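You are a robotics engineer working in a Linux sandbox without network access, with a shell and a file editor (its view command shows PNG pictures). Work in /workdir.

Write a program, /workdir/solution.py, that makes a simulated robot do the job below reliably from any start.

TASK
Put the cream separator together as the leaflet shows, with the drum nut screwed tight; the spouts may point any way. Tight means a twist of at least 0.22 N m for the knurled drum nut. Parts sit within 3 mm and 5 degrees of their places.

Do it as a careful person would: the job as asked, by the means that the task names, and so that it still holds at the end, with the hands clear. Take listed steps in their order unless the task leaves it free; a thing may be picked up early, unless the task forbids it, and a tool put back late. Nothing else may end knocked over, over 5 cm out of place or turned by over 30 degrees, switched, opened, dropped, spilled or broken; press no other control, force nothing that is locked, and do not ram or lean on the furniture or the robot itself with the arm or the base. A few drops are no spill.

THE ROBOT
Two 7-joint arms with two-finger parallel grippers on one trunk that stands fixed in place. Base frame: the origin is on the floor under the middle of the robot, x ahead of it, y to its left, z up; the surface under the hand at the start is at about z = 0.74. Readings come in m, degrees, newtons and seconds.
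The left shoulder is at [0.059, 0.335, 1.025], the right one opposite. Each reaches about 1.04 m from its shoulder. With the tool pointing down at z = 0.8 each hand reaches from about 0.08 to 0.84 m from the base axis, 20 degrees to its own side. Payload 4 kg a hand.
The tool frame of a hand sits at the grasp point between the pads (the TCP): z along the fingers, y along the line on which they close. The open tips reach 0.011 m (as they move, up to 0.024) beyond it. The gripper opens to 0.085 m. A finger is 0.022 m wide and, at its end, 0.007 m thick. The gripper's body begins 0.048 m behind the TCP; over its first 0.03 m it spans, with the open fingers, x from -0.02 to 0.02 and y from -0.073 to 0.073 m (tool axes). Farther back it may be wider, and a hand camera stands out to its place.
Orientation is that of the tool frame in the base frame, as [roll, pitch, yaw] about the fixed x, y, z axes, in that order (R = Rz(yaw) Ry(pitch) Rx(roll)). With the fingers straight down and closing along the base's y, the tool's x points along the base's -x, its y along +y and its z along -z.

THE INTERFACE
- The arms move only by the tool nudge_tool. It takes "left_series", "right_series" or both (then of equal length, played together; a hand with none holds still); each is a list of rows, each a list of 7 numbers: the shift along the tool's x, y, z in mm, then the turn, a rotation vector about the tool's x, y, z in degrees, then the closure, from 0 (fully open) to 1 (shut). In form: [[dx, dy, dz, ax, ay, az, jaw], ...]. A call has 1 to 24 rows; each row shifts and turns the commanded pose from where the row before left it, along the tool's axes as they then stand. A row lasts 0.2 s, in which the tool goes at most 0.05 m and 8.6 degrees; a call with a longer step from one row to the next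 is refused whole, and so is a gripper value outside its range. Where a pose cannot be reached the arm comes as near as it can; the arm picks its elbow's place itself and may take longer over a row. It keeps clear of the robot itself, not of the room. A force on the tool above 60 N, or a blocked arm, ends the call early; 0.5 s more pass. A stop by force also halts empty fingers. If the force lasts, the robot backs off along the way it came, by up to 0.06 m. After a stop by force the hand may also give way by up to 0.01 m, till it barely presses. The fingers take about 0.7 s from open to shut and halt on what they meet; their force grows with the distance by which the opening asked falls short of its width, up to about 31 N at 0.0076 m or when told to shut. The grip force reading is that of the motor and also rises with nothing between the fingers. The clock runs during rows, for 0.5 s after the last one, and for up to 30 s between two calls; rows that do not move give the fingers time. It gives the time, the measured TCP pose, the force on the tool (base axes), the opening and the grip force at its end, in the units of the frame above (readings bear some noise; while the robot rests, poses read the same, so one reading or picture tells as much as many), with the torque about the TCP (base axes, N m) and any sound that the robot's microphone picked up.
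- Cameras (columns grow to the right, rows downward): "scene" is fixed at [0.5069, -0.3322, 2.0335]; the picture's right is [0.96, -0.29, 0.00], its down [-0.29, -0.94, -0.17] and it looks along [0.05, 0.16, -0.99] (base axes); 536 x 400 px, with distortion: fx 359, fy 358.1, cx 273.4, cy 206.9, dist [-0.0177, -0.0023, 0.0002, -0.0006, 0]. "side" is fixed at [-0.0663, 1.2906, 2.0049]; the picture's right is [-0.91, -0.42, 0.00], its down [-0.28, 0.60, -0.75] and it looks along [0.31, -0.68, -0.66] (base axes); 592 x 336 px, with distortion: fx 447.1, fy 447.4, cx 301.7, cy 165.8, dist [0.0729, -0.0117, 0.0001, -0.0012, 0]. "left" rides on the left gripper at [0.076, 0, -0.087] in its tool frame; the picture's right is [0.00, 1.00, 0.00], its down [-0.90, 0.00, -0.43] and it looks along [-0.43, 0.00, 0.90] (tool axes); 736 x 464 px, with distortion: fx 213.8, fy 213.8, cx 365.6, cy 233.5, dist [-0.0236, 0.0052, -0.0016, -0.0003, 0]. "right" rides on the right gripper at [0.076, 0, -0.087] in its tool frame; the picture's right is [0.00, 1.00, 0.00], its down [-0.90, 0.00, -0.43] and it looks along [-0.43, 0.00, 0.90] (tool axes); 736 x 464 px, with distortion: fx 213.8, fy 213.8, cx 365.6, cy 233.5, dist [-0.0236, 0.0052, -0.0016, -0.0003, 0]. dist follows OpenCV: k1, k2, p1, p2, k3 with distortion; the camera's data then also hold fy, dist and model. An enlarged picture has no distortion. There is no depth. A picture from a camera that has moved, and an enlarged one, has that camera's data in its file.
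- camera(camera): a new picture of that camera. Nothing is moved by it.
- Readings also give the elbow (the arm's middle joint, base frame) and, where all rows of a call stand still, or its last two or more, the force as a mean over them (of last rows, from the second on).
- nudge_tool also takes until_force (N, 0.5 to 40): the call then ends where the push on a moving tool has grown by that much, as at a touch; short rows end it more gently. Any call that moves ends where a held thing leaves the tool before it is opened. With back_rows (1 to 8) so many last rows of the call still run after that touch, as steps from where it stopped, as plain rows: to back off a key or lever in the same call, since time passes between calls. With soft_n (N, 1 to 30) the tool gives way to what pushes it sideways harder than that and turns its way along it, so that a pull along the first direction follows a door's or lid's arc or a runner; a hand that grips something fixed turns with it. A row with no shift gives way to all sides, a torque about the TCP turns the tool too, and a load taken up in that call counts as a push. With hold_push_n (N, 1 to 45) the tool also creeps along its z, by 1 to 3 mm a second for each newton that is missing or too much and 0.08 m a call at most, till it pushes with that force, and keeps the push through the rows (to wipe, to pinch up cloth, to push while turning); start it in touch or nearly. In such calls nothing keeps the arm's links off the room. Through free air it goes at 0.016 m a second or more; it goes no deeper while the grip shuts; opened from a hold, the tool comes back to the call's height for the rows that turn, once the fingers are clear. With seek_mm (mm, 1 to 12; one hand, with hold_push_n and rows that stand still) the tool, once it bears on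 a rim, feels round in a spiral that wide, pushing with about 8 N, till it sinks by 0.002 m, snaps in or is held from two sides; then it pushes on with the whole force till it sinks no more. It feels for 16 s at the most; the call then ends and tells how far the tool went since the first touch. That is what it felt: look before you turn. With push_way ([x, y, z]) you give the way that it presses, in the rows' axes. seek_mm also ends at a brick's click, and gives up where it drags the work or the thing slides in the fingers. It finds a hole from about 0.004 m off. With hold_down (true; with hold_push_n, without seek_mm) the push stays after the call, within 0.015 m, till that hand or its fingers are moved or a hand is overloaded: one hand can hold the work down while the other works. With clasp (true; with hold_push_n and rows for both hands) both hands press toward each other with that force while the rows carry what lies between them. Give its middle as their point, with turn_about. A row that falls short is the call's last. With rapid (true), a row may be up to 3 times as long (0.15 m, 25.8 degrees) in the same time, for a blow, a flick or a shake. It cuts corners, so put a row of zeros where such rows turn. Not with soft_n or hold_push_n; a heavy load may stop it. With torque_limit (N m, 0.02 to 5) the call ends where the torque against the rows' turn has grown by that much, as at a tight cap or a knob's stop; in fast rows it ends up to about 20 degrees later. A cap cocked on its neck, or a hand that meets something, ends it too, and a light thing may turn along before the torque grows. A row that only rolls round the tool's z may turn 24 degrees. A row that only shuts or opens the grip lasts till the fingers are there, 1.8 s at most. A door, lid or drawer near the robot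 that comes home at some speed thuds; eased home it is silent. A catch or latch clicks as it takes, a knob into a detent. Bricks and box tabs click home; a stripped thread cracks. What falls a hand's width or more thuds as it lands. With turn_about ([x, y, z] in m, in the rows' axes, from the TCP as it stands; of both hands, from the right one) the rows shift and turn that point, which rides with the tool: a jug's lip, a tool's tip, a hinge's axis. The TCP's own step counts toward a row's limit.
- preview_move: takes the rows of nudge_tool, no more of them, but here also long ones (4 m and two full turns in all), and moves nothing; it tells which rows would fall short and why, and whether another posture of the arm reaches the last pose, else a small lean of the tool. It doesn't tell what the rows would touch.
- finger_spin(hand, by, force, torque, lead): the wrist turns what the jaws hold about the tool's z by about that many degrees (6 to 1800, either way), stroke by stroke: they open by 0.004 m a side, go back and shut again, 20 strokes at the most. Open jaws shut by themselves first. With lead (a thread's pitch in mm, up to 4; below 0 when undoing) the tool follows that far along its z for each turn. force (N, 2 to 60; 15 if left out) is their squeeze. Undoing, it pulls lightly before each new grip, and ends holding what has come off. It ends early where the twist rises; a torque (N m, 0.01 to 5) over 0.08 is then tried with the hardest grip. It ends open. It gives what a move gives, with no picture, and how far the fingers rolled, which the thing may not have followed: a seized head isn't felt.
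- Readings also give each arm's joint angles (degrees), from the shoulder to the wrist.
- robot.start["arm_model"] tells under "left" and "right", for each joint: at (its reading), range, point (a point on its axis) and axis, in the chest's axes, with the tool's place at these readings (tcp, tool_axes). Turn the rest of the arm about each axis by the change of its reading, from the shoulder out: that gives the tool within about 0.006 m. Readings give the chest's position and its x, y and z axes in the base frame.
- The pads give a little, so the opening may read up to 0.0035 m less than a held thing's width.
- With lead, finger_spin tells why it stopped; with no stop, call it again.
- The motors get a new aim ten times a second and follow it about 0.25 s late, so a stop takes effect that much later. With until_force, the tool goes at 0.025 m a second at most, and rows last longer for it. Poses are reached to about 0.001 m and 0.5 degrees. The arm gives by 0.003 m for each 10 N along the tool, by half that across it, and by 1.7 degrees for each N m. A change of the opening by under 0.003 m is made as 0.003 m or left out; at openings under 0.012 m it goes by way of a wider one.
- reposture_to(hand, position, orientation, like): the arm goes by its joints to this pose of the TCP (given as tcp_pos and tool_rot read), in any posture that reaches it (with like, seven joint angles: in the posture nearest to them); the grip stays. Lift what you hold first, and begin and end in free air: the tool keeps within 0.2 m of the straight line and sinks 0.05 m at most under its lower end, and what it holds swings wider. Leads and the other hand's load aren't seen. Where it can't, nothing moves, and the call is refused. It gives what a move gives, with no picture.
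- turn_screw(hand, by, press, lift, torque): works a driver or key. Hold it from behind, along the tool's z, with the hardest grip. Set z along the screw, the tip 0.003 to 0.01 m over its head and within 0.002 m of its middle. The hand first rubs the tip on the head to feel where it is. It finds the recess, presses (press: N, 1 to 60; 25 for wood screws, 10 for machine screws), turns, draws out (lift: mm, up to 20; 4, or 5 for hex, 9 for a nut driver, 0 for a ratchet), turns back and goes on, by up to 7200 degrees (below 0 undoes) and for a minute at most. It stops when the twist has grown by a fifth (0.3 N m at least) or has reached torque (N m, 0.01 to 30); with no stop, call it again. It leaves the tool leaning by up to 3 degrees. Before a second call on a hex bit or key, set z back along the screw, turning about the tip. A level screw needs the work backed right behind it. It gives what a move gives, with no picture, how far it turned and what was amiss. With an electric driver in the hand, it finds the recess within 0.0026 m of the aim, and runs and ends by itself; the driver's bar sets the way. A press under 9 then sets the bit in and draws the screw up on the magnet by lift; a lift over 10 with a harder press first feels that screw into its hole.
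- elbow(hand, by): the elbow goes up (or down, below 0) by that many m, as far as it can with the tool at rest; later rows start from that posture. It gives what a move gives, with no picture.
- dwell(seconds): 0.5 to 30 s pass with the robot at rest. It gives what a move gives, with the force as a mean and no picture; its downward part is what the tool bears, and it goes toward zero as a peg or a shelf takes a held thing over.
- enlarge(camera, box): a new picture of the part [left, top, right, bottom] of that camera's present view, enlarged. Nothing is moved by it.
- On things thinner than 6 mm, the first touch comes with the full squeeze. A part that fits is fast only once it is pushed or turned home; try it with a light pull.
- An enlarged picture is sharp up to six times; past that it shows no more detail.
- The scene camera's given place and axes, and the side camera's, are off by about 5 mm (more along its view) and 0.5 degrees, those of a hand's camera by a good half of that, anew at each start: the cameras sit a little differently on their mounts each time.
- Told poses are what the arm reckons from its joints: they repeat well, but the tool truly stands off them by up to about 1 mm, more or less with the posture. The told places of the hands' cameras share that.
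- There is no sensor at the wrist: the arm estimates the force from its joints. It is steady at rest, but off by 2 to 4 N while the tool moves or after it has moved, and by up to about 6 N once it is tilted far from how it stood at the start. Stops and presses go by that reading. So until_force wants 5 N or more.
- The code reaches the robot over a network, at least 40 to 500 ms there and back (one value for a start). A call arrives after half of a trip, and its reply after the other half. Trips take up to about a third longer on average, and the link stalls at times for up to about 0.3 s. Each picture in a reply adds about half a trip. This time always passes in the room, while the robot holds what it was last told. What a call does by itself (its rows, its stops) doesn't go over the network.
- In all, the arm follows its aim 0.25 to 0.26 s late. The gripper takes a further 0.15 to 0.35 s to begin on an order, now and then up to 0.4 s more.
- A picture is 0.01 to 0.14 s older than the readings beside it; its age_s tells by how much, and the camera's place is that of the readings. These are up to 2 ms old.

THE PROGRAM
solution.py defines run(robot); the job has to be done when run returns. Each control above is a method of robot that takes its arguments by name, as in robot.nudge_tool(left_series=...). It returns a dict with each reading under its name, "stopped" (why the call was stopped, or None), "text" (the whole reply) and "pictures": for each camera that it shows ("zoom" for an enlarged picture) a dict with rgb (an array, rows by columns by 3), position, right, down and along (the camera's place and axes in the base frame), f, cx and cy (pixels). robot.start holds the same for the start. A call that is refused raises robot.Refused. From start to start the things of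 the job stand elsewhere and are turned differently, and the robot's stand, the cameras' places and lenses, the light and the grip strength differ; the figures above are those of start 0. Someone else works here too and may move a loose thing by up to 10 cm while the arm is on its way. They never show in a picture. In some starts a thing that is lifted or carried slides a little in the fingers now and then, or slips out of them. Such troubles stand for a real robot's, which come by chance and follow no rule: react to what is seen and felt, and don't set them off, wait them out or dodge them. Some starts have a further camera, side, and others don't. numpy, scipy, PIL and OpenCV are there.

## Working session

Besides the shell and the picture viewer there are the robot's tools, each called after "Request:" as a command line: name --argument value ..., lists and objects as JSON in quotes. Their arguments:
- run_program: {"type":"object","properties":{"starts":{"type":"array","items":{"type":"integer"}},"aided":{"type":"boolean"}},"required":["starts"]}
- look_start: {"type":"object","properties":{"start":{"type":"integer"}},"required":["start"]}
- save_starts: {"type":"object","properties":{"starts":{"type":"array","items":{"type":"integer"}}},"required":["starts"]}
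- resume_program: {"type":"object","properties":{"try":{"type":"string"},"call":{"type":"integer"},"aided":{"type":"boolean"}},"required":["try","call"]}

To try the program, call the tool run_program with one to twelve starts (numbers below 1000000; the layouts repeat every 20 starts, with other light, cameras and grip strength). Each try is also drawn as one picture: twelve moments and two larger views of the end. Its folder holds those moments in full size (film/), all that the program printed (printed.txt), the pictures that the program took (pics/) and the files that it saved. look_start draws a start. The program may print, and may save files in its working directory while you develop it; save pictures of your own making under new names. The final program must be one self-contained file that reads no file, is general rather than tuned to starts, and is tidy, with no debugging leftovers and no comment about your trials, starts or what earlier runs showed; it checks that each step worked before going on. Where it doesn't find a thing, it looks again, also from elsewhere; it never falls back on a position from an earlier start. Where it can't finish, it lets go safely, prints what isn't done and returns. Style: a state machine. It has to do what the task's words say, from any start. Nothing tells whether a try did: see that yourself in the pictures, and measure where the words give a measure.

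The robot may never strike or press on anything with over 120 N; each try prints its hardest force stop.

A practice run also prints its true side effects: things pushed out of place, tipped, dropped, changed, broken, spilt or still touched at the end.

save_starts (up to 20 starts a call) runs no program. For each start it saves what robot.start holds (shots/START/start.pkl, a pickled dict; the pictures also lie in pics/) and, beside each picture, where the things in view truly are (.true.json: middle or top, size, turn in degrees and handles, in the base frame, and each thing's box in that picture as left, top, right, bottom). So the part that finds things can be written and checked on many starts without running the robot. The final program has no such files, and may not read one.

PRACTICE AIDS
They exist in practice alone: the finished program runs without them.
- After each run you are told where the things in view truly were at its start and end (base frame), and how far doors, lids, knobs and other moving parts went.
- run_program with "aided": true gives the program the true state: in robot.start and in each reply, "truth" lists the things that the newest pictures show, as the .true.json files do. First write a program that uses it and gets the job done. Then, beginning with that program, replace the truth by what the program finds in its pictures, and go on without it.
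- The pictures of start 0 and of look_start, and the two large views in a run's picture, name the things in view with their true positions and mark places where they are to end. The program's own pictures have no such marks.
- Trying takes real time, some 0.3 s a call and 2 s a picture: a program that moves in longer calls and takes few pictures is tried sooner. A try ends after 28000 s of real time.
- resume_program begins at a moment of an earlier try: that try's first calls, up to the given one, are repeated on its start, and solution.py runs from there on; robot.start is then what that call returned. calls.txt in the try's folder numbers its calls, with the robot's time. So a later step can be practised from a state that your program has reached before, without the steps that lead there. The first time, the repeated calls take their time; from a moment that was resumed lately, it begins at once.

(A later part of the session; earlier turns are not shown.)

```bash
cd /workdir; ls; ls runs | tail -20; tail -40 runs/039_start103/out.txt; wc -l src/*
```

```text
backup
dev
pics
runs
shots
solution.py
src
start0
034_start88
034_start89
034_start90
034_start91
034_start92
034_start93
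035_start85
036_start85
037_start85
038_start85
039_start100
039_start101
039_start102
039_start103
039_start94
039_start95
039_start96
039_start97
039_start98
039_start99
 883.7 #428    see bowl 1 sup 0.75 n 98 [-0.01  0.08  0.02  0.01  0.01 -0.04]
 883.7 #428    see float 18 sup 0.00 n 0 [0. 0. 0. 0. 0. 0.]
 886.9 #429     . nudge_tool r n=9 {'until_force': 8.0} p=[ 603.3 -304.3 1056.2] f=[-0.6 -1.4  3.8] tq=[-0.3   0.26  0.13] w=4.3 j=[-6 19 -8 86 -4 55 -6]  
 888.6 #430     . nudge_tool r n=1  p=[ 603.  -304.3 1056.3] f=[-0.8 -0.1 -1.6] tq=[-0.04  0.12  0.07] w=14.9 j=[-6 19 -8 86 -4 55 -6]  
 888.6 #430 == CHECK 18 
 889.8 #431     . nudge_tool r n=2  p=[ 603.4 -303.3 1087.1] f=[-0.4 -0.3 -0.8] tq=[-0.16  0.11 -0.03] w=14.9 j=[-6 18 -8 82 -4 60 -6]  
 889.8 #432    see float 18 sup 0.00 n 0 [0. 0. 0. 0. 0. 0.]
 889.8 #432    see bowl 1 sup 0.81 n 114 [ 0.92 -0.6  -0.15 -0.07  0.24  0.  ]
 889.8 #432 == CHOOSE 19 
 889.8 #432 == TAKE 19 tap at [ 673.67 -107.52  752.92] tilt 93 left cost 2.71 lean 45 take -104 w42 h112 put 170
 894.9 #433     . nudge_tool r n=12  p=[ 331.3 -499.4 1131.3] f=[ 1.5  0.5 -1. ] tq=[-0.15  0.49  0.05] w=14.9 j=[-25   1   7  90   0  90   3]  
 901.0 #434     . nudge_tool l n=24  p=[596.6  80.1 845.7] f=[ 1.3 -0.9 -3.7] tq=[-0.05  0.14  0.03] w=60.5 j=[  2  60  -9  60 -32  78  89]  
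 902.5 #435     . nudge_tool l n=4  p=[702.7  10.1 795.4] f=[ 2.4 -1.4 -3.5] tq=[-0.29  0.2  -0.04] w=60.5 j=[  5  77 -14  34 -32  76 104]  
 902.5 #436    see tap 1 sup 0.83 n 120 [-1.63 -0.84 -0.13  0.    0.   -0.01]
 905.5 #437     . nudge_tool l n=5 {'until_force': 8.0} p=[700.2   8.7 765.6] f=[ 1.8 -0.4 -2.4] tq=[-0.24 -0.01  0.08] w=60.5 j=[  6  79 -13  35 -34  74 107]  
 905.5 #438    see tap 1 sup 0.76 n 110 [-0.03  0.08  0.09  0.    0.   -0.31]
 908.0 #439     . nudge_tool l n=1  p=[700.4   8.8 766.1] f=[ 1.9 -0.6 -2.5] tq=[-0.24  0.    0.04] w=44.0 j=[  6  79 -13  35 -34  74 107]  
 908.0 #439 == LIFT 19 
 909.5 #440     . nudge_tool l n=4  p=[700.5   8.8 778. ] f=[ 1.5 -1.1 -4.9] tq=[-0.08  0.15  0.07] w=44.0 j=[  6  78 -13  36 -34  74 106]  
 909.5 #440 == CARRY 19 
 909.5 #440 Traceback (most recent call last):
  File "solution.py", line 2319, in run
    try: j.run(state)
         ~~~~~^^^^^^^
  File "solution.py", line 1506, in run
    state = getattr(self, state.name.lower())()
  File "solution.py", line 2264, in g
    t = time.process_time(); out = f(self)
                                   ~^^^^^^
  File "solution.py", line 1826, in carry
    self.travel(arm, place, axes, step=0.03)
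    ~~~~~~~~~~~^^^^^^^^^^^^^^^^^^^^^^^^^^^^^
  File "solution.py", line 1595, in travel
    self.follow_route(arm, place, axes, step)
    ~~~~~~~~~~~~~~~~~^^^^^^^^^^^^^^^^^^^^^^^^
  File "solution.py", line 2282, in _fr2
    for w in route(arm, self.terrain(), last, (place, axes), arm.load):
             ~~~~~^^^^^^^^^^^^^^^^^^^^^^^^^^^^^^^^^^^^^^^^^^^^^^^^^^^^
TypeError: 'NoneType' object is not iterable

    80 src/10_geom.py
   211 src/15_shapes.py
   226 src/20_arm.py
   202 src/30_vision.py
   335 src/35_find.py
   391 src/40_plan.py
   751 src/50_job.py
  2196 total
```

```bash
cd /workdir; cat src/50_job.py
```

```text
# ---------------------------------------------------------------- the job

# Camera place, heading and lean of each view of the table.
SURVEY = {
    "left": [(0.5, 0.25, 1.21, 0, 0), (0.62, 0.2, 1.21, 0, 25), (0.5, 0.22, 1.08, -70, 5),
             (0.46, 0.28, 1.08, 60, 5)],
    "right": [(0.5, -0.52, 1.21, 0, 0), (0.62, -0.52, 1.21, 0, 25), (0.62, -0.15, 1.21, 0, 25),
              (0.5, -0.15, 1.21, 0, 0), (0.52, -0.2, 1.12, 75, 5), (0.52, -0.3, 1.12, -60, 5)],
}
PITCH = 2 * MM
TIGHT, TWIST_NOISE = 0.25, 0.1  # N m
MIDDLE = np.array([0.5, -0.1, TABLE])
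PATIENCE = 14


class State(Enum):
    SURVEY = auto()
    CHOOSE = auto()
    TAKE = auto()
    LIFT = auto()
    CARRY = auto()
    FIT = auto()
    SCREW = auto()
    CHECK = auto()
    RECOVER = auto()
    SEARCH = auto()
    SET_DOWN = auto()
    HAND_OVER = auto()
    LAY = auto()
    FINISH = auto()
    END = auto()


def camera_pose(x, y, z, heading, lean):
    axes = attitude(heading, lean)
    return np.array([x, y, z]) - axes @ CAMERA_PLACE, axes


def surroundings(things, margin=0.008):
    """Points round the visible edges of things, for a picture that takes them all in."""
    points = np.vstack([thing.to_base(thing.shape.probe) for thing in things])
    return np.vstack([points + offset for offset in margin * level(np.arange(0.0, 360.0, 90.0))])


class Job:
    """The state machine: each state is a method that returns the next state."""

    def __init__(self, robot):
        self.robot, self.readings = robot, dict(robot.start)
        self.arms = [Arm(robot, self.readings, side) for side in HANDS]
        self.stack, self.loose, self.fixed = [], [], []
        self.walls = FIELD[1, 0], FIELD[0, 1]
        self.part = self.move = None
        self.tried, self.dismissed = [], []
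        self.lost_at, self.stack_lost = MIDDLE, False
        self.setbacks, self.trouble = 0, "too many tries"

    def run(self, state=State.SURVEY):
        while state is not State.END:
            try:
                state = getattr(self, state.name.lower())()
            except (Trouble, self.robot.Refused) as trouble:
                self.setbacks, self.trouble, state = self.setbacks + 1, str(trouble), State.RECOVER
            if self.setbacks > PATIENCE and state is not State.END:
                state = State.FINISH

    # ---- what is known of the table

    def things(self, without=()):
        return [t for t in (*self.stack, *self.loose, *self.fixed) if t not in without]

    def terrain(self, without=(), hand=None):
        return Terrain(self.things(without), self.walls, hand)

    def other(self, arm):
        return self.arms[arm is self.arms[0]]

    def near(self, thing, without=()):
        """The things that may hide a part of this one."""
        return [t for t in self.things([thing, *without]) if apart(t, thing) < 0.22 and len(t.shape.circles)]

    def seat(self, shape=None):
        """Where the foot of a part, or of the next, belongs: on the axis of the part that guides it."""
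        shape, height = STEPS[ORDER.index(shape) if shape else len(self.stack)]
        guide = self.stack[-1]
        if shape in (DISC, PARTING_CONE):
            guide = self.stack[ORDER.index(DISTRIBUTOR)]
        elif shape in (HOOD, NUT):
            guide = self.stack[ORDER.index(DRUM_BASE)]
        elif shape is SKIM_SPOUT:
            guide = self.stack[0]
        elif shape is BOWL:
            guide = self.stack[ORDER.index(CHAMBER)]
        return np.array([*guide.place[:2], TABLE + height * MM])

    def stack_top(self):
        return max(thing.place[2] + thing.shape.height for thing in self.stack)

    def shift_stack(self, shift):
        for thing in self.stack:
            thing.place[:2] += shift[:2]

    def missing(self):
        """The shapes of which not all are known."""
        known = [thing.shape for thing in self.things()] + [arm.load.shape for arm in self.arms if arm.load]
        return [shape for shape in dict.fromkeys(ORDER) if known.count(shape) < ORDER.count(shape)]

    def rim(self):
        """The highest wide part of the separator."""
        return max(self.stack, key=lambda thing: (thing.shape.radius > 0.06, thing.place[2]))

    def forget(self, thing):
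        self.lost_at = thing.middle
        self.loose = [other for other in self.loose if other is not thing]

    # ---- moving

    def rest_pose(self, arm):
        return np.array([0.33, 0.5 * arm.outward, 1.13]), attitude(30 * arm.outward, 0)

    def follow_route(self, arm, place, axes, step=0.045):
        """Takes the tool over a pose by a clear way; it ends as low as is clear of everything."""
        other = self.other(arm)
        terrain = self.terrain(hand=posed(other.body(other.load), other.place, other.axes))
        waypoints = route(arm, terrain, (arm.place, arm.axes), (place, axes), arm.load)
        if waypoints is None:
            raise Trouble(f"the {arm.side} arm has no clear way")
        stopped = arm.move(*waypoints, step=step)
        if not stopped and abs(arm.swivel()) > 35:
            arm.call("elbow", hand=arm.side, by=0.2)
        if not stopped and not arm.is_at(*waypoints[-1], 0.004, 2):
            stopped = arm.move(waypoints[-1], step=step)
        if stopped or not arm.is_at(*waypoints[-1], 0.006, 3):
            raise Trouble(f"the {arm.side} arm did not get where it was sent: {stopped or 'it fell short'}")

    def parked(self, arm):
        return arm.is_at(*self.rest_pose(arm), 0.05, 30)

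    def park(self, arm):
        if not self.parked(arm):
            self.follow_route(arm, *self.rest_pose(arm))
        if arm.flipped:
            arm.repose(*self.rest_pose(arm))

    def travel(self, arm, place, axes, step=0.045):
        """Follows a route, after the other hand has made room."""
        self.park(self.other(arm))
        if arm.flipped:
            self.park(arm)
        self.follow_route(arm, place, axes, step)

    def feel_down(self, arm, place, axes, force=8.0, slow=0.012):
        """Lines the tool up over a pose and lowers it there; tells whether a touch ended that."""
        height = arm.place[2] - place[2]
        lined = (place + max(height - 0.002, 0) * UP, axes)
        close = (place + np.clip(height - 0.002, 0, slow) * UP, axes)
        poses = [*line((arm.place, arm.axes), lined, 0.003, 1.0), *line(lined, close, 0.02),
                 *line(close, (place, axes), 0.002)]
        return arm.play(arm.rows(poses), until_force=force) is not None

    def rise(self, arm, height, step=0.02):
        stopped = arm.move((arm.place + height * UP, arm.axes), step=step)
        if stopped:
            raise Trouble(f"the {arm.side} hand was stopped as it rose: {stopped}")

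    # ---- states

    def survey(self):
        """Looks the table over, finds all things, and learns how the hand cameras sit."""
        left, right = self.arms
        right.repose(*self.rest_pose(right))
        left.repose(*camera_pose(*SURVEY["left"][0]))
        plans = []
        for arm in self.arms:
            for pose in SURVEY[arm.side]:
                self.travel(arm, *camera_pose(*pose))
                plans.append(Plan(arm.look()))
            arm.wood = wood_tint([plan for plan in plans if plan.view.arm is arm])
        shapes = [shape for shape in dict.fromkeys([*ORDER, STAND]) if shape is not TAP]
        groups = sort_out([seen for plan in plans for shape in shapes for seen in sight_round_things(
            plan, shape, [PEG_SHELF if shape in (DISC, PARTING_CONE) else 0.0])])
        for arm in self.arms:
            calibrate(arm, groups)
        groups += sort_out([seen for plan in plans for seen in sight_taps(plan.view)])
        for group in groups:
            self.enter(group)
        self.fixed += drying_board([thing for thing in self.loose if thing.shape in (DISC, PARTING_CONE)])
        leaflet = next(filter(None, (sight_leaflet(plan.view) for plan in plans[1:])), None)
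        if leaflet:
            self.fixed.append(leaflet)
        cloud = np.vstack([thing.to_base(thing.shape.probe) for thing in self.things()])
        self.walls = (cloud[:, 0].max() + 0.02, cloud[:, 1].min() - 0.05)
        return State.SEARCH if self.missing() else State.CHOOSE

    def enter(self, group):
        """Notes the thing of a group of sightings."""
        seen, shape = group[0], group[0].thing.shape
        thing = seen.thing
        if shape is not TAP:
            start = Thing(shape, [*thing.place[:2], seen.height])
            thing = Sighting(seen.view, [start], [], spread(4, 4)).thing
        if shape in (SKIM_SPOUT, CREAM_SPOUT):
            thing = max((with_nozzle_found(s.view, s.thing) for s in group), key=lambda pair: pair[1])[0]
            thing.place = np.array([*thing.place[:2], seen.height])
        {MOTOR: self.stack, STAND: self.fixed}.get(shape, self.loose).append(thing)

    def choose(self):
        """Picks the next part, and the hand and the grip for it."""
        if len(self.stack) == len(STEPS):
            return State.FINISH
        if not self.stack:
            return State.SEARCH
        shape = ORDER[len(self.stack)]
        if shape is BOWL and TAP not in self.missing() and self.setbacks < 4:
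            # A tap that the seated bowl would put out of reach is moved beforehand.
            self.part = next(thing for thing in self.loose if thing.shape is TAP)
            self.move = self.best_move(self.part)
            if self.move and self.move.spot:
                return State.TAKE
        parts = [thing for thing in self.loose if thing.shape is shape]
        if not parts:
            return State.SEARCH
        for part in sorted(parts, key=lambda part: (bool(self.peg_at(part)), apart(part, self.stack[0]))):
            self.part, self.move = part, self.best_move(part) or self.best_rescue(part)
            if self.move:
                return State.TAKE
        self.forget(self.part)
        self.dismissed.append(self.part)
        raise Trouble(f"no hand can bring the {shape.name} to its place")

    def peg_at(self, thing):
        return next((peg for peg in self.fixed if peg.shape is PEG and apart(peg, thing) < 0.012), None)

    def terrain_round(self, part):
        """The terrain for taking a part, in which only its nozzle is in the way."""
        nozzle = [Thing(NOZZLES[part.shape], part.place, part.axes)] if part.shape in NOZZLES else []
        return Terrain([*self.things([part]), *nozzle], self.walls)

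    def preferred(self, moves, part):
        """Moves in the order of their costs, to which a change of hands and a grip that has failed add."""
        moves = cheapest(moves)
        for move in moves:
            axes = holding(part, move.load)[1]
            move.cost += 0.4 * self.parked(move.arm) + 1.5 * sum(
                arm is move.arm and np.linalg.norm(turn_vector(axes.T @ failed)) < 12 for arm, failed in self.tried)
        return cheapest(moves)

    def best_move(self, part):
        """The least awkward move of a part to its seat for which the arm also finds its way."""
        now = self.terrain_round(part)
        if part.shape is TAP:
            others = [thing for thing in self.things([part]) if thing.shape is not BOWL]
            then, goal = Terrain([*others, Thing(BOWL, self.seat(BOWL))], self.walls), self.seat(TAP)
            moves = list(tap_moves(self.arms, part, goal, (now, then)))
        else:
            then, goal = self.terrain([part]), self.seat()
            moves = [move for arm in self.arms
                     for move in seating_moves(arm, part, goal, (now, then), self.stack_top())]
        for move in self.preferred(moves, part)[:8]:
            load, (place, axes) = move.load, holding(part, move.load)
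            end = holding(move.spot, load) if move.spot else (goal - move.put @ load.place, move.put)
            if route(move.arm, now if move.spot else then, (place + 0.012 * UP, axes), end, load):
                return move
        return None

    def stands(self, part):
        """Where a part can be left upright and then be taken in the usual way."""
        shape, terrain, spots = part.shape, self.terrain([part]), []
        for place in sorted(free_places(shape, terrain), key=lambda place: np.linalg.norm(place - MIDDLE)):
            spot = Thing(shape, place)
            if len(spots) < 8 and all(apart(spot, other) > 0.07 for _, other in spots):
                moves = cheapest(move for arm in self.arms for move in seating_moves(
                    arm, spot, self.seat(shape), (terrain, terrain), self.stack_top()))
                if moves or shape is DISC:
                    spots.append((moves[0].cost if moves else 2 * HANDOVER, spot))
        if shape is DISC:
            # A disc can be gripped by its rim only on a peg.
            taken = [self.peg_at(thing) for thing in self.loose if thing is not part]
            spots += [(0.0, Thing(DISC, peg.place + PEG_SHELF * UP))
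                      for peg in self.fixed if peg.shape is PEG and peg not in taken]
        return Stands(spots, terrain)

    def best_ending(self, arm, grip, load, start, stands):
        """The best move that leaves a load standing, or passes it to the other hand for that."""
        moves, taker = [stands.move(arm, grip, load)], self.other(arm)
        if moves[0].cost > HANDOVER:
            moves += handovers(arm, taker, grip, load, stands)
        for move in cheapest(moves)[:8]:
            end = holding(move.spot, load)
            if move.onward:
                place, axes = holding(move.spot, move.onward.load)
                terrain = self.terrain([self.part], posed(arm.body(load), *end))
                if not route(taker, terrain, self.rest_pose(taker), (place - RETREAT * axes[:, 2], axes), None):
                    continue
            if route(arm, stands.terrain, start, end, load):
                return move
        return None

    def best_rescue(self, part):
        """The best way to pick up a part that has to be stood upright before it can be seated."""
        if part.shape is TAP:
            return None
        terrain, stands = self.terrain_round(part), self.stands(part)
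        moves = self.preferred((move for arm in self.arms for move in pick_ups(arm, part, terrain)), part)[:30]
        for move in moves:
            move.cost += min(stands.move(move.arm, move.grip, move.load).cost, HANDOVER)
        for move in cheapest(moves)[:10]:
            place, axes = holding(part, move.load)
            if self.best_ending(move.arm, move.grip, move.load, (place + 0.012 * UP, axes), stands):
                return move
        return None

    def see_part(self, arm, doubt):
        """Measures the part where it rests, to within `doubt` mm."""
        part, view = self.part, arm.look(surroundings([self.part]))
        seen = sight_resting(view, part, self.near(part), doubt)
        seen.thing.place[2] = part.place[2]
        if part.shape is not TAP and part.tilt > 0.1 and seen.support < 0.85:
            seen = Sighting(view, [part], self.near(part), doubt * spread(1, 1, 1, 1, 1), part.middle, part.axes)
< truncated lines 320-476 >
... return False
        arm.load = seen.thing.seen_from(arm.place, arm.axes)
        return True

    def check_load(self, arm, view, doubt):
        if not self.see_load(arm, view, doubt):
            raise Trouble(f"the {arm.load.shape.name} is not seen in the fingers")

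    def measure(self, arm, doubt):
        """Measures the load in the fingers and the separator under it, in one picture."""
        rim = self.rim()
        top = ring(rim.shape.circles[0, 0] + 0.005, rim.shape.height, 24)[0]
        if arm.load.shape is TAP:
            top = ring(0.03, 0.02, 12)[0]
        view = arm.look(np.vstack([surroundings([arm.held], 0.005), rim.to_base(top)]))
        self.check_load(arm, view, doubt)
        stack = Sighting(view, self.stack, [arm.held], doubt * spread(2.5, 2.5, 0.5))
        if stack.shown > 25:
            if stack.support < 0.5:
                self.lost_at, self.stack_lost = rim.middle, True
                raise Trouble("the separator is not where it was")
            self.shift_stack(stack.thing.place - self.stack[0].place)

    def gap(self, arm):
        """How far the load is over its seat."""
        return arm.held.place[2] - self.seat()[2]

    def fit(self):
        """Lines the part up, lowers it onto its seat by touch, and lets it go."""
        arm, grip, shape = self.move.arm, self.move.grip, self.part.shape
        self.measure(arm, 1.5)
        place, axes = self.seated_pose(arm, arm.axes)
        entry = place + (grip.entry + 0.004) * UP
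        entry[2] = min(entry[2], arm.place[2] - 0.003)
        if self.feel_down(arm, entry, axes, slow=0.0):
            raise Trouble(f"the {shape.name} met something over its seat")
        self.measure(arm, 0.7)
        place, axes = self.seated_pose(arm, arm.axes)
        rise = self.least_rise(arm, place, axes)
        self.lower(arm, place + (rise if grip.drop else -0.005) * UP, axes, rise)
        if shape is NUT:
            return State.SCREW
        if self.gap(arm) > rise + 1.5 * MM:
            self.work_in(arm, rise)
        self.part, arm.load = Thing(shape, self.seat(), arm.held.axes), None
        arm.grip(grip.loose)
        return State.CHECK

    def lower(self, arm, place, axes, rise):
        """Lowers the load; friction on its way down the spindle is pushed through."""
        for force in (8.0, 11.0, 14.0):
            self.feel_down(arm, place, axes, force, 0.0 if self.move.grip.drop else 0.016)
            if not rise + 0.014 < self.gap(arm) < self.move.grip.entry - 0.006:
                return

    def work_in(self, arm, rise):
        """Turns a part that rests too high to and fro under a light push, till it sinks."""
        self.measure(arm, 0.7)
        if self.gap(arm) < rise + 1.5 * MM:
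            return
        if self.gap(arm) > rise + 0.011:
            raise Trouble(f"the {self.part.shape.name} does not go onto its seat")
        start, steps = arm.place[2], max(self.move.grip.sweep // 7, 1)
        push = min(self.gap(arm) - rise, 0.005)
        arm.move((arm.place - 0.005 * UP, arm.axes), step=0.002)
        for angle in [7.5] * steps + [-7.5] * 2 * steps + [7.5] * steps:
            if start - arm.place[2] > 0.75 * push:
                break
            rotation, centre = turn(angle * UP), self.seat()
            end = centre + rotation @ (arm.place - centre), rotation @ arm.axes
            arm.play(arm.rows(line((arm.place, arm.axes), end, angle=2.6)))
        arm.move((arm.place + 0.004 * UP, arm.axes), step=0.002)
        self.feel_down(arm, arm.place - (self.gap(arm) + 0.008) * UP, arm.axes, 10.0, 0.02)
        self.measure(arm, 0.7)
        if self.gap(arm) > rise + 2 * MM:
            raise Trouble(f"the {self.part.shape.name} sticks {self.gap(arm) / MM:.0f} mm over its seat")

    def screw(self):
        """Runs the nut down stroke by stroke, and tightens it."""
        arm, grip = self.move.arm, self.move.grip
        load, nut, self.lost_at = arm.load, arm.held, self.seat()
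        upright, nut.axes = self.seated_pose(arm, arm.axes)[1], np.eye(3)
        arm.load, seat = None, self.seat()[2]

        def poses(angles, heights):
            axes = turn(angles[:, None] * UP) @ upright
            feet = self.seat() + np.maximum(heights - seat, 0)[..., None] * UP
            return feet - axes @ load.place, axes

        def turn_to(end, pitch=0.0, push=0.0, **options):
            start = wrap(tool_heading(arm.axes) - tool_heading(upright))
            angles = np.linspace(start, end, int(abs(end - start) / 7.8) + 2)[1:]
            heights = nut.place[2] - push + pitch * (angles - start) / 360
            stopped = arm.play(arm.rows(zip(*poses(angles, heights))), **options)
            nut.place[2] += pitch * (wrap(tool_heading(arm.axes) - tool_heading(upright)) - start) / 360
            nut.place[2] = max(nut.place[2], seat)
            return stopped

        angles = np.arange(-90.0, 91.0, 5.0)
        barred = angles[np.isinf(burden(arm, self.terrain(), *poses(angles, np.array(seat)),
                                        (grip.loose,) * 2, 0.02, 0.002)[0])]
        last = min(barred[barred < 0].max(initial=-95) + 10, -30)
        first = last + max((barred[barred > 0].min(initial=95) - 10 - last) // 30 * 30, 60)
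        stopped, idle = turn_to(last, PITCH, MM, torque_limit=0.3), [0.0]
        for _ in range(int(3600 / (first - last))):
            arm.grip(grip.loose)
            seen = Sighting(arm.look(surroundings([nut], 0.012)), [nut], self.stack, spread(1, 1, 1.5))
            if seen.support < 0.5 or apart(seen.thing, self.stack[ORDER.index(DRUM_BASE)]) > 0.003:
                raise Trouble("the drum nut is not on the spindle")
            stalled = seen.thing.place[2] - nut.place[2] > 0.25 * MM or nut.place[2] <= seat
            nut.place = seen.thing.place
            turn_to(first)
            idle.append(arm.read("torque")[2])
            arm.grip(grip.closed)
            if not grip.fits(arm.width):
                raise Trouble(f"the grip on the drum nut reads {arm.width:.4f} m")
            if (stopped or stalled) and nut.place[2] < seat + 1.2 * MM and self.tighten(arm, np.mean(idle)):
                self.part = Thing(NUT, self.seat())
                arm.grip(grip.loose)
                return State.CHECK
            stopped = turn_to(last, PITCH, MM * (nut.place[2] > seat + 0.01), torque_limit=0.3)
        raise Trouble("the drum nut does not come tight")

    def tighten(self, arm, idle):
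        """Turns the nut on in small steps; tells whether the latest twists are surely tight."""
        centre, twists = self.seat(), []
        turns = turn(np.arange(-2.0, -44.0, -2.0)[:, None] * UP)
        for row in arm.rows(zip(centre + turns @ (arm.place - centre), turns @ arm.axes)):
            arm.play([row])
            twists.insert(0, arm.read("torque")[2] - idle)
            counts = np.arange(1, len(twists) + 1)
            if (np.cumsum(twists) / counts - 2.5 * TWIST_NOISE / np.sqrt(counts) > TIGHT)[1:].any():
                return True
        return False

    def check(self):
        """Lifts the hand clear and looks whether the part sits as it should."""
        arm, part = self.move.arm, self.part
        self.rise(arm, 0.035)
        view = arm.look(surroundings([part], 0.04))
        below = Sighting(view, self.stack, [part], spread(1.5, 1.5, 0.5))
        if below.support > 0.5 and below.count > 25:
            self.shift_stack(below.thing.place - self.stack[0].place)
        part.place = self.seat()
        seen = Sighting(view, [part], self.stack, spread(1.5, 1.5, 3, 2, 2), part.middle)
        error = seen.thing.middle - part.middle
        if seen.support < 0.5 or error[2] < -2.5 * MM:
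            self.lost_at = part.middle
            raise Trouble(f"the {part.shape.name} is not seen on its seat")
        if np.linalg.norm(error) > 2.8 * MM or seen.thing.tilt > 4:
            self.loose.append(seen.thing)
            raise Trouble(f"the {part.shape.name} does not sit as it should")
        part.place[:2] = seen.thing.to_base(part.shape.height * UP)[:2]
        part.axes = swing(part.axes[:, 2], UP) @ part.axes
        self.stack.append(part)
        self.setbacks, self.tried, self.dismissed = 0, [], []
        return State.CHOOSE

    def look_at(self, target, side, distance, points=None):
        """A view of a place, by the free hand that gets it best from about that side."""
        best, terrain = (np.inf,), self.terrain()
        for arm, lean in product([arm for arm in self.arms if not arm.load], (0, 15, 30, 45)):
            axes = attitude(HEADINGS, lean)
            places = target - np.clip(1.2 - target[2], 0.18, distance) * axes[..., 2] - axes @ CAMERA_PLACE
            cost = burden(arm, terrain, places, axes, (arm.opening,) * 2, 0.02, 0.12)[0] / 4
            cost += lean / 30 + abs(wrap(HEADINGS - side)) / 90 + self.parked(arm) / 2
            best = min(best, (cost.min(), arm, places[cost.argmin()], axes[cost.argmin()]), key=lambda b: b[0])
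        if np.isinf(best[0]):
            return None
        self.travel(*best[1:])
        return best[1].look(points)

    def review(self, view):
        """Brings what is known up to date with a wide view."""
        eye = view.camera()[0]
        for thing in list(self.loose):
            seen = Sighting(view, [thing], self.near(thing), spread(3, 3, 1))
            if seen.shown > 0.55 * len(thing.shape.edges(thing.to_own(eye))[0]) and seen.support < 0.45:
                self.forget(thing)
        if self.stack_lost and eye[2] > self.stack_top() + 0.06:
            rim = self.rim()
            for place in Plan(view, rim.place[2]).round_things(rim.shape, 0.0, 3):
                moved = [Thing(t.shape, t.place + place - rim.place, t.axes) for t in self.stack]
                seen = Sighting(view, moved, [], spread(3, 3, 1))
                if self.stack_lost and seen.support > 0.68 and seen.count > 60:
                    self.shift_stack(seen.thing.place - self.stack[0].place)
                    self.stack_lost = False
        for shape in self.missing():
            if shape is TAP:
                for group in sort_out(sight_taps(view, self.stack))[:1]:
                    self.enter(group)
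            else:
                for group in sort_out(sight_anyhow(view, shape, self.things(), self.terrain()), 1)[:2]:
                    if shape in self.missing() and group[0].support > 0.57:
                        self.examine(view, group[0].thing)

    def examine(self, first, guess):
        """Looks closely, from another side, at what a first view seemed to show, and notes it."""
        side = tool_heading(first.told_axes.T @ CAMERA_AXES)
        view = self.look_at(guess.middle, side - np.copysign(70, wrap(side)), 0.19 + guess.shape.radius,
                            surroundings([guess], 0.045))
        best = (0.0, None)
        for seen in sight_anyhow(view, guess.shape, self.things(), self.terrain())[:8] if view else ():
            thing = seen.thing
            again = Sighting(first, [thing], self.near(thing), spread(1.5, 1.5, 1.5))
            if seen.support + again.support > 1.25 and again.weakest > 0.4 and all(
                    np.linalg.norm(thing.place - other.place) > 0.01 for other in self.dismissed):
                best = max(best, (merit(seen) + merit(again), thing), key=lambda pair: pair[0])
        if best[1]:
            thing = right_way_round(view, best[1])
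            if thing.shape in NOZZLES:
                thing = max((with_nozzle_found(v, thing) for v in (first, view)), key=lambda pair: pair[1])[0]
            (self.stack if thing.shape is MOTOR else self.loose).append(thing)

    def search(self):
        """Looks for what is missing: round the place where it was lost, then all over the table."""
        far = 0.31 + max((shape.radius for shape in self.missing()), default=MOTOR.radius)
        lookouts = [(np.array([x, y, TABLE]), far) for x in (0.3, 0.52, 0.74) for y in np.arange(-0.58, 0.4, 0.22)]
        lookouts += [(motor.to_base(MOTOR.height * UP), far - 0.12) for motor in self.stack[:1] * 3]
        lookouts.sort(key=lambda lookout: np.linalg.norm((lookout[0] - self.lost_at)[:2]))
        for number, (target, distance) in enumerate([(self.lost_at, far)] * 2 + lookouts):
            view = self.look_at(target, (0, 70, -70)[(number + self.setbacks // 2) % 3], distance)
            if view:
                self.review(view)
            if not (self.missing() or self.stack_lost):
                break
        else:
            self.setbacks, self.dismissed = self.setbacks + 2, []
        if self.stack_lost or not self.stack:
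            raise Trouble("the separator is not to be found")
        if any(arm.load for arm in self.arms):
            return State.LIFT
        if ORDER[len(self.stack)] not in [thing.shape for thing in self.loose]:
            raise Trouble(f"the {ORDER[len(self.stack)].name} is not to be found")
        return State.CHOOSE

    def recover(self):
        """Gets the hand clear after a trouble, and decides where the job is taken up again."""
        if self.move:
            arm, shape = self.move.arm, self.part.shape
            if arm.load and not self.see_load(arm, arm.look(surroundings([arm.held], 0.02)), 1.5):
                held, arm.load = arm.held, None
                self.lost_at = np.array([*held.place[:2], TABLE])
                if apart(held, self.stack[0]) < 0.03 and shape is ORDER[len(self.stack)]:
                    # It may well have fallen onto its seat.
                    self.part = Thing(shape, self.seat(), held.axes if shape in NOZZLES else None)
                    arm.grip(self.move.grip.loose)
                    return State.CHECK
            if not arm.load:
                arm.grip(max(arm.opening, self.move.grip.loose))
            elif self.setbacks % 4 == 3 and shape is not TAP:
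                # This grip keeps failing, so the part is set down and taken anew.
                self.move.put = None
            with suppress(Trouble):
                self.rise(arm, 0.03, step=0.01)
        if self.stack_lost or self.missing() and not any(arm.load for arm in self.arms):
            return State.SEARCH
        return State.LIFT if any(arm.load for arm in self.arms) else State.CHOOSE

    def finish(self):
        """Lets go of what is still held, takes the hands away, and tells what is not done."""
        for arm in self.arms:
            with suppress(Trouble, self.robot.Refused):
                if arm.load:
                    self.put_away(arm)
        for arm in self.arms:
            with suppress(Trouble, self.robot.Refused):
                self.park(arm)
        if len(self.stack) < len(STEPS):
            names = dict.fromkeys(shape.name for shape in ORDER[len(self.stack):])
            print(f"Not put together: {', '.join(names)}. Last trouble: {self.trouble}.")
        return State.END


def run(robot):
    Job(robot).run()
```

```bash
cd /workdir; sed -n 318,480p src/50_job.py
```

```text
        if part.shape is not TAP and part.tilt > 0.1 and seen.support < 0.85:
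            seen = Sighting(view, [part], self.near(part), doubt * spread(1, 1, 1, 1, 1), part.middle, part.axes)
        if seen.support < 0.55 or seen.count * seen.support < 14:
            self.forget(part)
            raise Trouble(f"the {part.shape.name} is not where it was")
        thing = right_way_round(view, seen.thing)
        part.place, part.axes = thing.place, thing.axes
        if thing is not seen.thing:
            raise Trouble(f"the {part.shape.name} lies the other way round")

    def take(self):
        """Goes to the part, measures it on the way down, and grips it."""
        arm, part, load, grip = self.move.arm, self.part, self.move.load, self.move.grip
        arm.opening = grip.opening
        place, axes = holding(part, load)
        self.travel(arm, place + 0.03 * UP, axes)
        self.see_part(arm, 4)
        self.tried.append((arm, axes))
        for height in (0.0,) if self.move.put is not None else (0.011, 0.0):
            place, axes = holding(part, load)
            if self.feel_down(arm, place + height * UP, axes, slow=0.0):
                raise Trouble(f"the fingers met something on their way to the {part.shape.name}")
            self.see_part(arm, 2)
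        place, axes = holding(part, load)
        if abs((place - arm.place) @ axes[:, 1]) > 0.7 * MM or not arm.is_at(place, axes, 1.5 * MM, 2):
            arm.move((place, axes))
        load = part.seen_from(arm.place, arm.axes)
        arm.grip(grip.closed)
        if not grip.fits(arm.width):
            raise Trouble(f"the grip on the {part.shape.name} reads {arm.width:.4f} m")
        arm.load = load
        self.loose.remove(part)
        return State.LIFT

    def lift(self):
        """Lifts the part off what it rests on, and sends it on its way."""
        move, arm, shape = self.move, self.move.arm, self.part.shape
        threaded = apart(arm.held, self.stack[0]) < 0.01
        if shape is NUT and threaded and arm.held.tilt < 4 and self.gap(arm) < 0.009:
            return State.SCREW
        self.rise(arm, max(0.012, threaded * (GRIPS[shape].entry + 0.012 - self.gap(arm))), step=0.004)
        if not move.grip.fits(arm.width):
            raise Trouble(f"the {shape.name} did not come up with the hand")
        if move.put is not None:
            return State.CARRY
        return State.LAY if shape is TAP else State.SET_DOWN

    def seated_pose(self, arm, axes):
        """The tool's pose, turned about as `axes`, at which the load stands upright on its seat."""
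        axes = swing(axes @ arm.load.axes[:, 2], UP) @ axes
        return self.seat() - axes @ arm.load.place, axes

    def carry(self):
        """Brings the part over the separator."""
        arm = self.move.arm
        place, axes = self.seated_pose(arm, self.move.put)
        if self.part.shape is BOWL:
            # Over its seat the bowl hides the separator, so that is measured from beside it.
            aside = np.array([*self.seat()[:2], place[2]])
            if arm.ease(aside + 0.03 * UP, axes) > 0:
                self.travel(arm, aside, axes, step=0.03)
                self.measure(arm, 1.5)
                place, axes = self.seated_pose(arm, self.move.put)
        self.travel(arm, place, axes, step=0.03)
        return State.FIT

    def set_down(self):
        """Measures how a part hangs in the fingers, and decides how it is stood upright."""
        arm = self.move.arm
        self.rise(arm, 0.02, step=0.01)
        self.check_load(arm, arm.look(surroundings([arm.held], 0.01)), 1.5)
        move = self.best_ending(arm, self.move.grip, arm.load, (arm.place, arm.axes), self.stands(self.part))
        if not move:
            self.put_away(arm)
            raise Trouble(f"the {self.part.shape.name} cannot be stood upright from this grip")
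        self.move = move
        return State.HAND_OVER if move.onward else State.LAY

    def hand_over(self):
        """Holds the part out, and lets the other hand take it."""
        giver, onward = self.move.arm, self.move.onward
        taker, name = onward.arm, self.part.shape.name
        self.travel(giver, *holding(self.move.spot, giver.load), step=0.03)
        part, taker.opening = giver.held, onward.grip.opening
        fingers = Thing(Shape("fingers", boxes=np.vstack(hand_boxes(giver.width)[:2]) / MM), giver.place, giver.axes)
        place, axes = holding(part, onward.load)
        self.follow_route(taker, place - RETREAT * axes[:, 2], axes)
        try:
            for back, doubt in ((0.03, 4), (0.0, 2), (0.0, 1)):
                seen = Sighting(taker.look(surroundings([part], 0.012)), [part], [fingers],
                                doubt * spread(1, 1, 1, 1, 1), part.middle, part.axes)
                if seen.support < 0.5 or not self.move.grip.fits(giver.width):
                    raise Trouble(f"the {name} is not seen in the {giver.side} hand")
                part = seen.thing
                place, axes = holding(part, onward.load)
                if taker.move((place - back * axes[:, 2], axes), step=0.01, until_force=8.0):
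                    raise Trouble(f"the {taker.side} hand met something on its way to the {name}")
            taker.grip(onward.grip.closed)
            if not onward.grip.fits(taker.width):
                raise Trouble(f"the {taker.side} hand's grip on the {name} reads {taker.width:.4f} m")
            giver.load, taker.load = None, part.seen_from(taker.place, taker.axes)
            giver.opening, self.move = self.move.grip.opening, onward
        finally:
            free = giver if taker.load else taker
            free.grip(giver.opening if taker.load else onward.grip.opening)
            free.move((free.place - RETREAT * free.axes[:, 2], free.axes), step=0.01)
        return State.SET_DOWN

    def lay(self):
        """Lays the part down on its spot."""
        arm, grip, spot = self.move.arm, self.move.grip, self.move.spot
        peg, (place, axes) = self.peg_at(spot), holding(spot, arm.load)
        self.travel(arm, place + 0.07 * bool(peg) * UP, axes, step=0.03)
        view = arm.look(surroundings([arm.held, spot]))
        self.check_load(arm, view, 1)
        if peg:
            seen = sight_resting(view, peg, [arm.held], 1.5)
            if seen.support > 0.55:
                spot.place[:2] = seen.thing.place[:2]
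        place, axes = holding(spot, arm.load)
        self.feel_down(arm, place + (self.least_rise(arm, place, axes) - 1.5 * MM) * UP, axes)
        grip.let_go(arm)
        self.loose.append(spot)
        self.setbacks, self.tried = self.setbacks + 1, []
        self.rise(arm, 0.035)
        return State.CHOOSE

    def put_away(self, arm):
        """Lowers a load as it hangs onto the nearest bare part of the table, and lets it go."""
        held, terrain = arm.held, self.terrain()
        shifts = [(place - held.middle) * [1, 1, 0] - (held.lowest - TABLE) * UP
                  for place in free_places(held.shape, terrain)]
        shifts = [shift for shift in shifts if arm.ease(arm.place + shift, arm.axes) > 0]
        place = arm.place + min(shifts, key=np.linalg.norm, default=(TABLE - held.lowest) * UP)
        with suppress(Trouble):
            self.travel(arm, place, arm.axes, step=0.03)
        self.feel_down(arm, np.array([*arm.place[:2], place[2] - MM]), arm.axes)
        self.lost_at = arm.held.middle
        self.move.grip.let_go(arm)
        self.rise(arm, 0.035)

    def least_rise(self, arm, place, axes):
        """How far over a pose the load has to be let go, for the hand to stay clear."""
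        grip = self.move.grip
        rise = burden(arm, self.terrain(), place[None], axes[None], (grip.width + 4 * MM, grip.loose), 0)[1][0]
        return min(rise, grip.drop)

    def see_load(self, arm, view, doubt):
        """Measures the load in the fingers; tells whether it is there."""
        pads = arm.place + (tip_reach(arm.width) - 0.008) * arm.axes[:, 2]
        tries = []
        for wider in (1, 2, 4):
            tries.append(Sighting(view, [arm.held], self.stack, wider * doubt * spread(2, 1 / wider, 2, 2, 3, 2),
                                  pads, arm.axes))
            if tries[-1].support > 0.75:
                break
        seen = max(tries, key=merit)
        if seen.support < 0.55 or not self.move.grip.fits(arm.width):
            return False
        arm.load = seen.thing.seen_from(arm.place, arm.axes)
        return True

    def check_load(self, arm, view, doubt):
```

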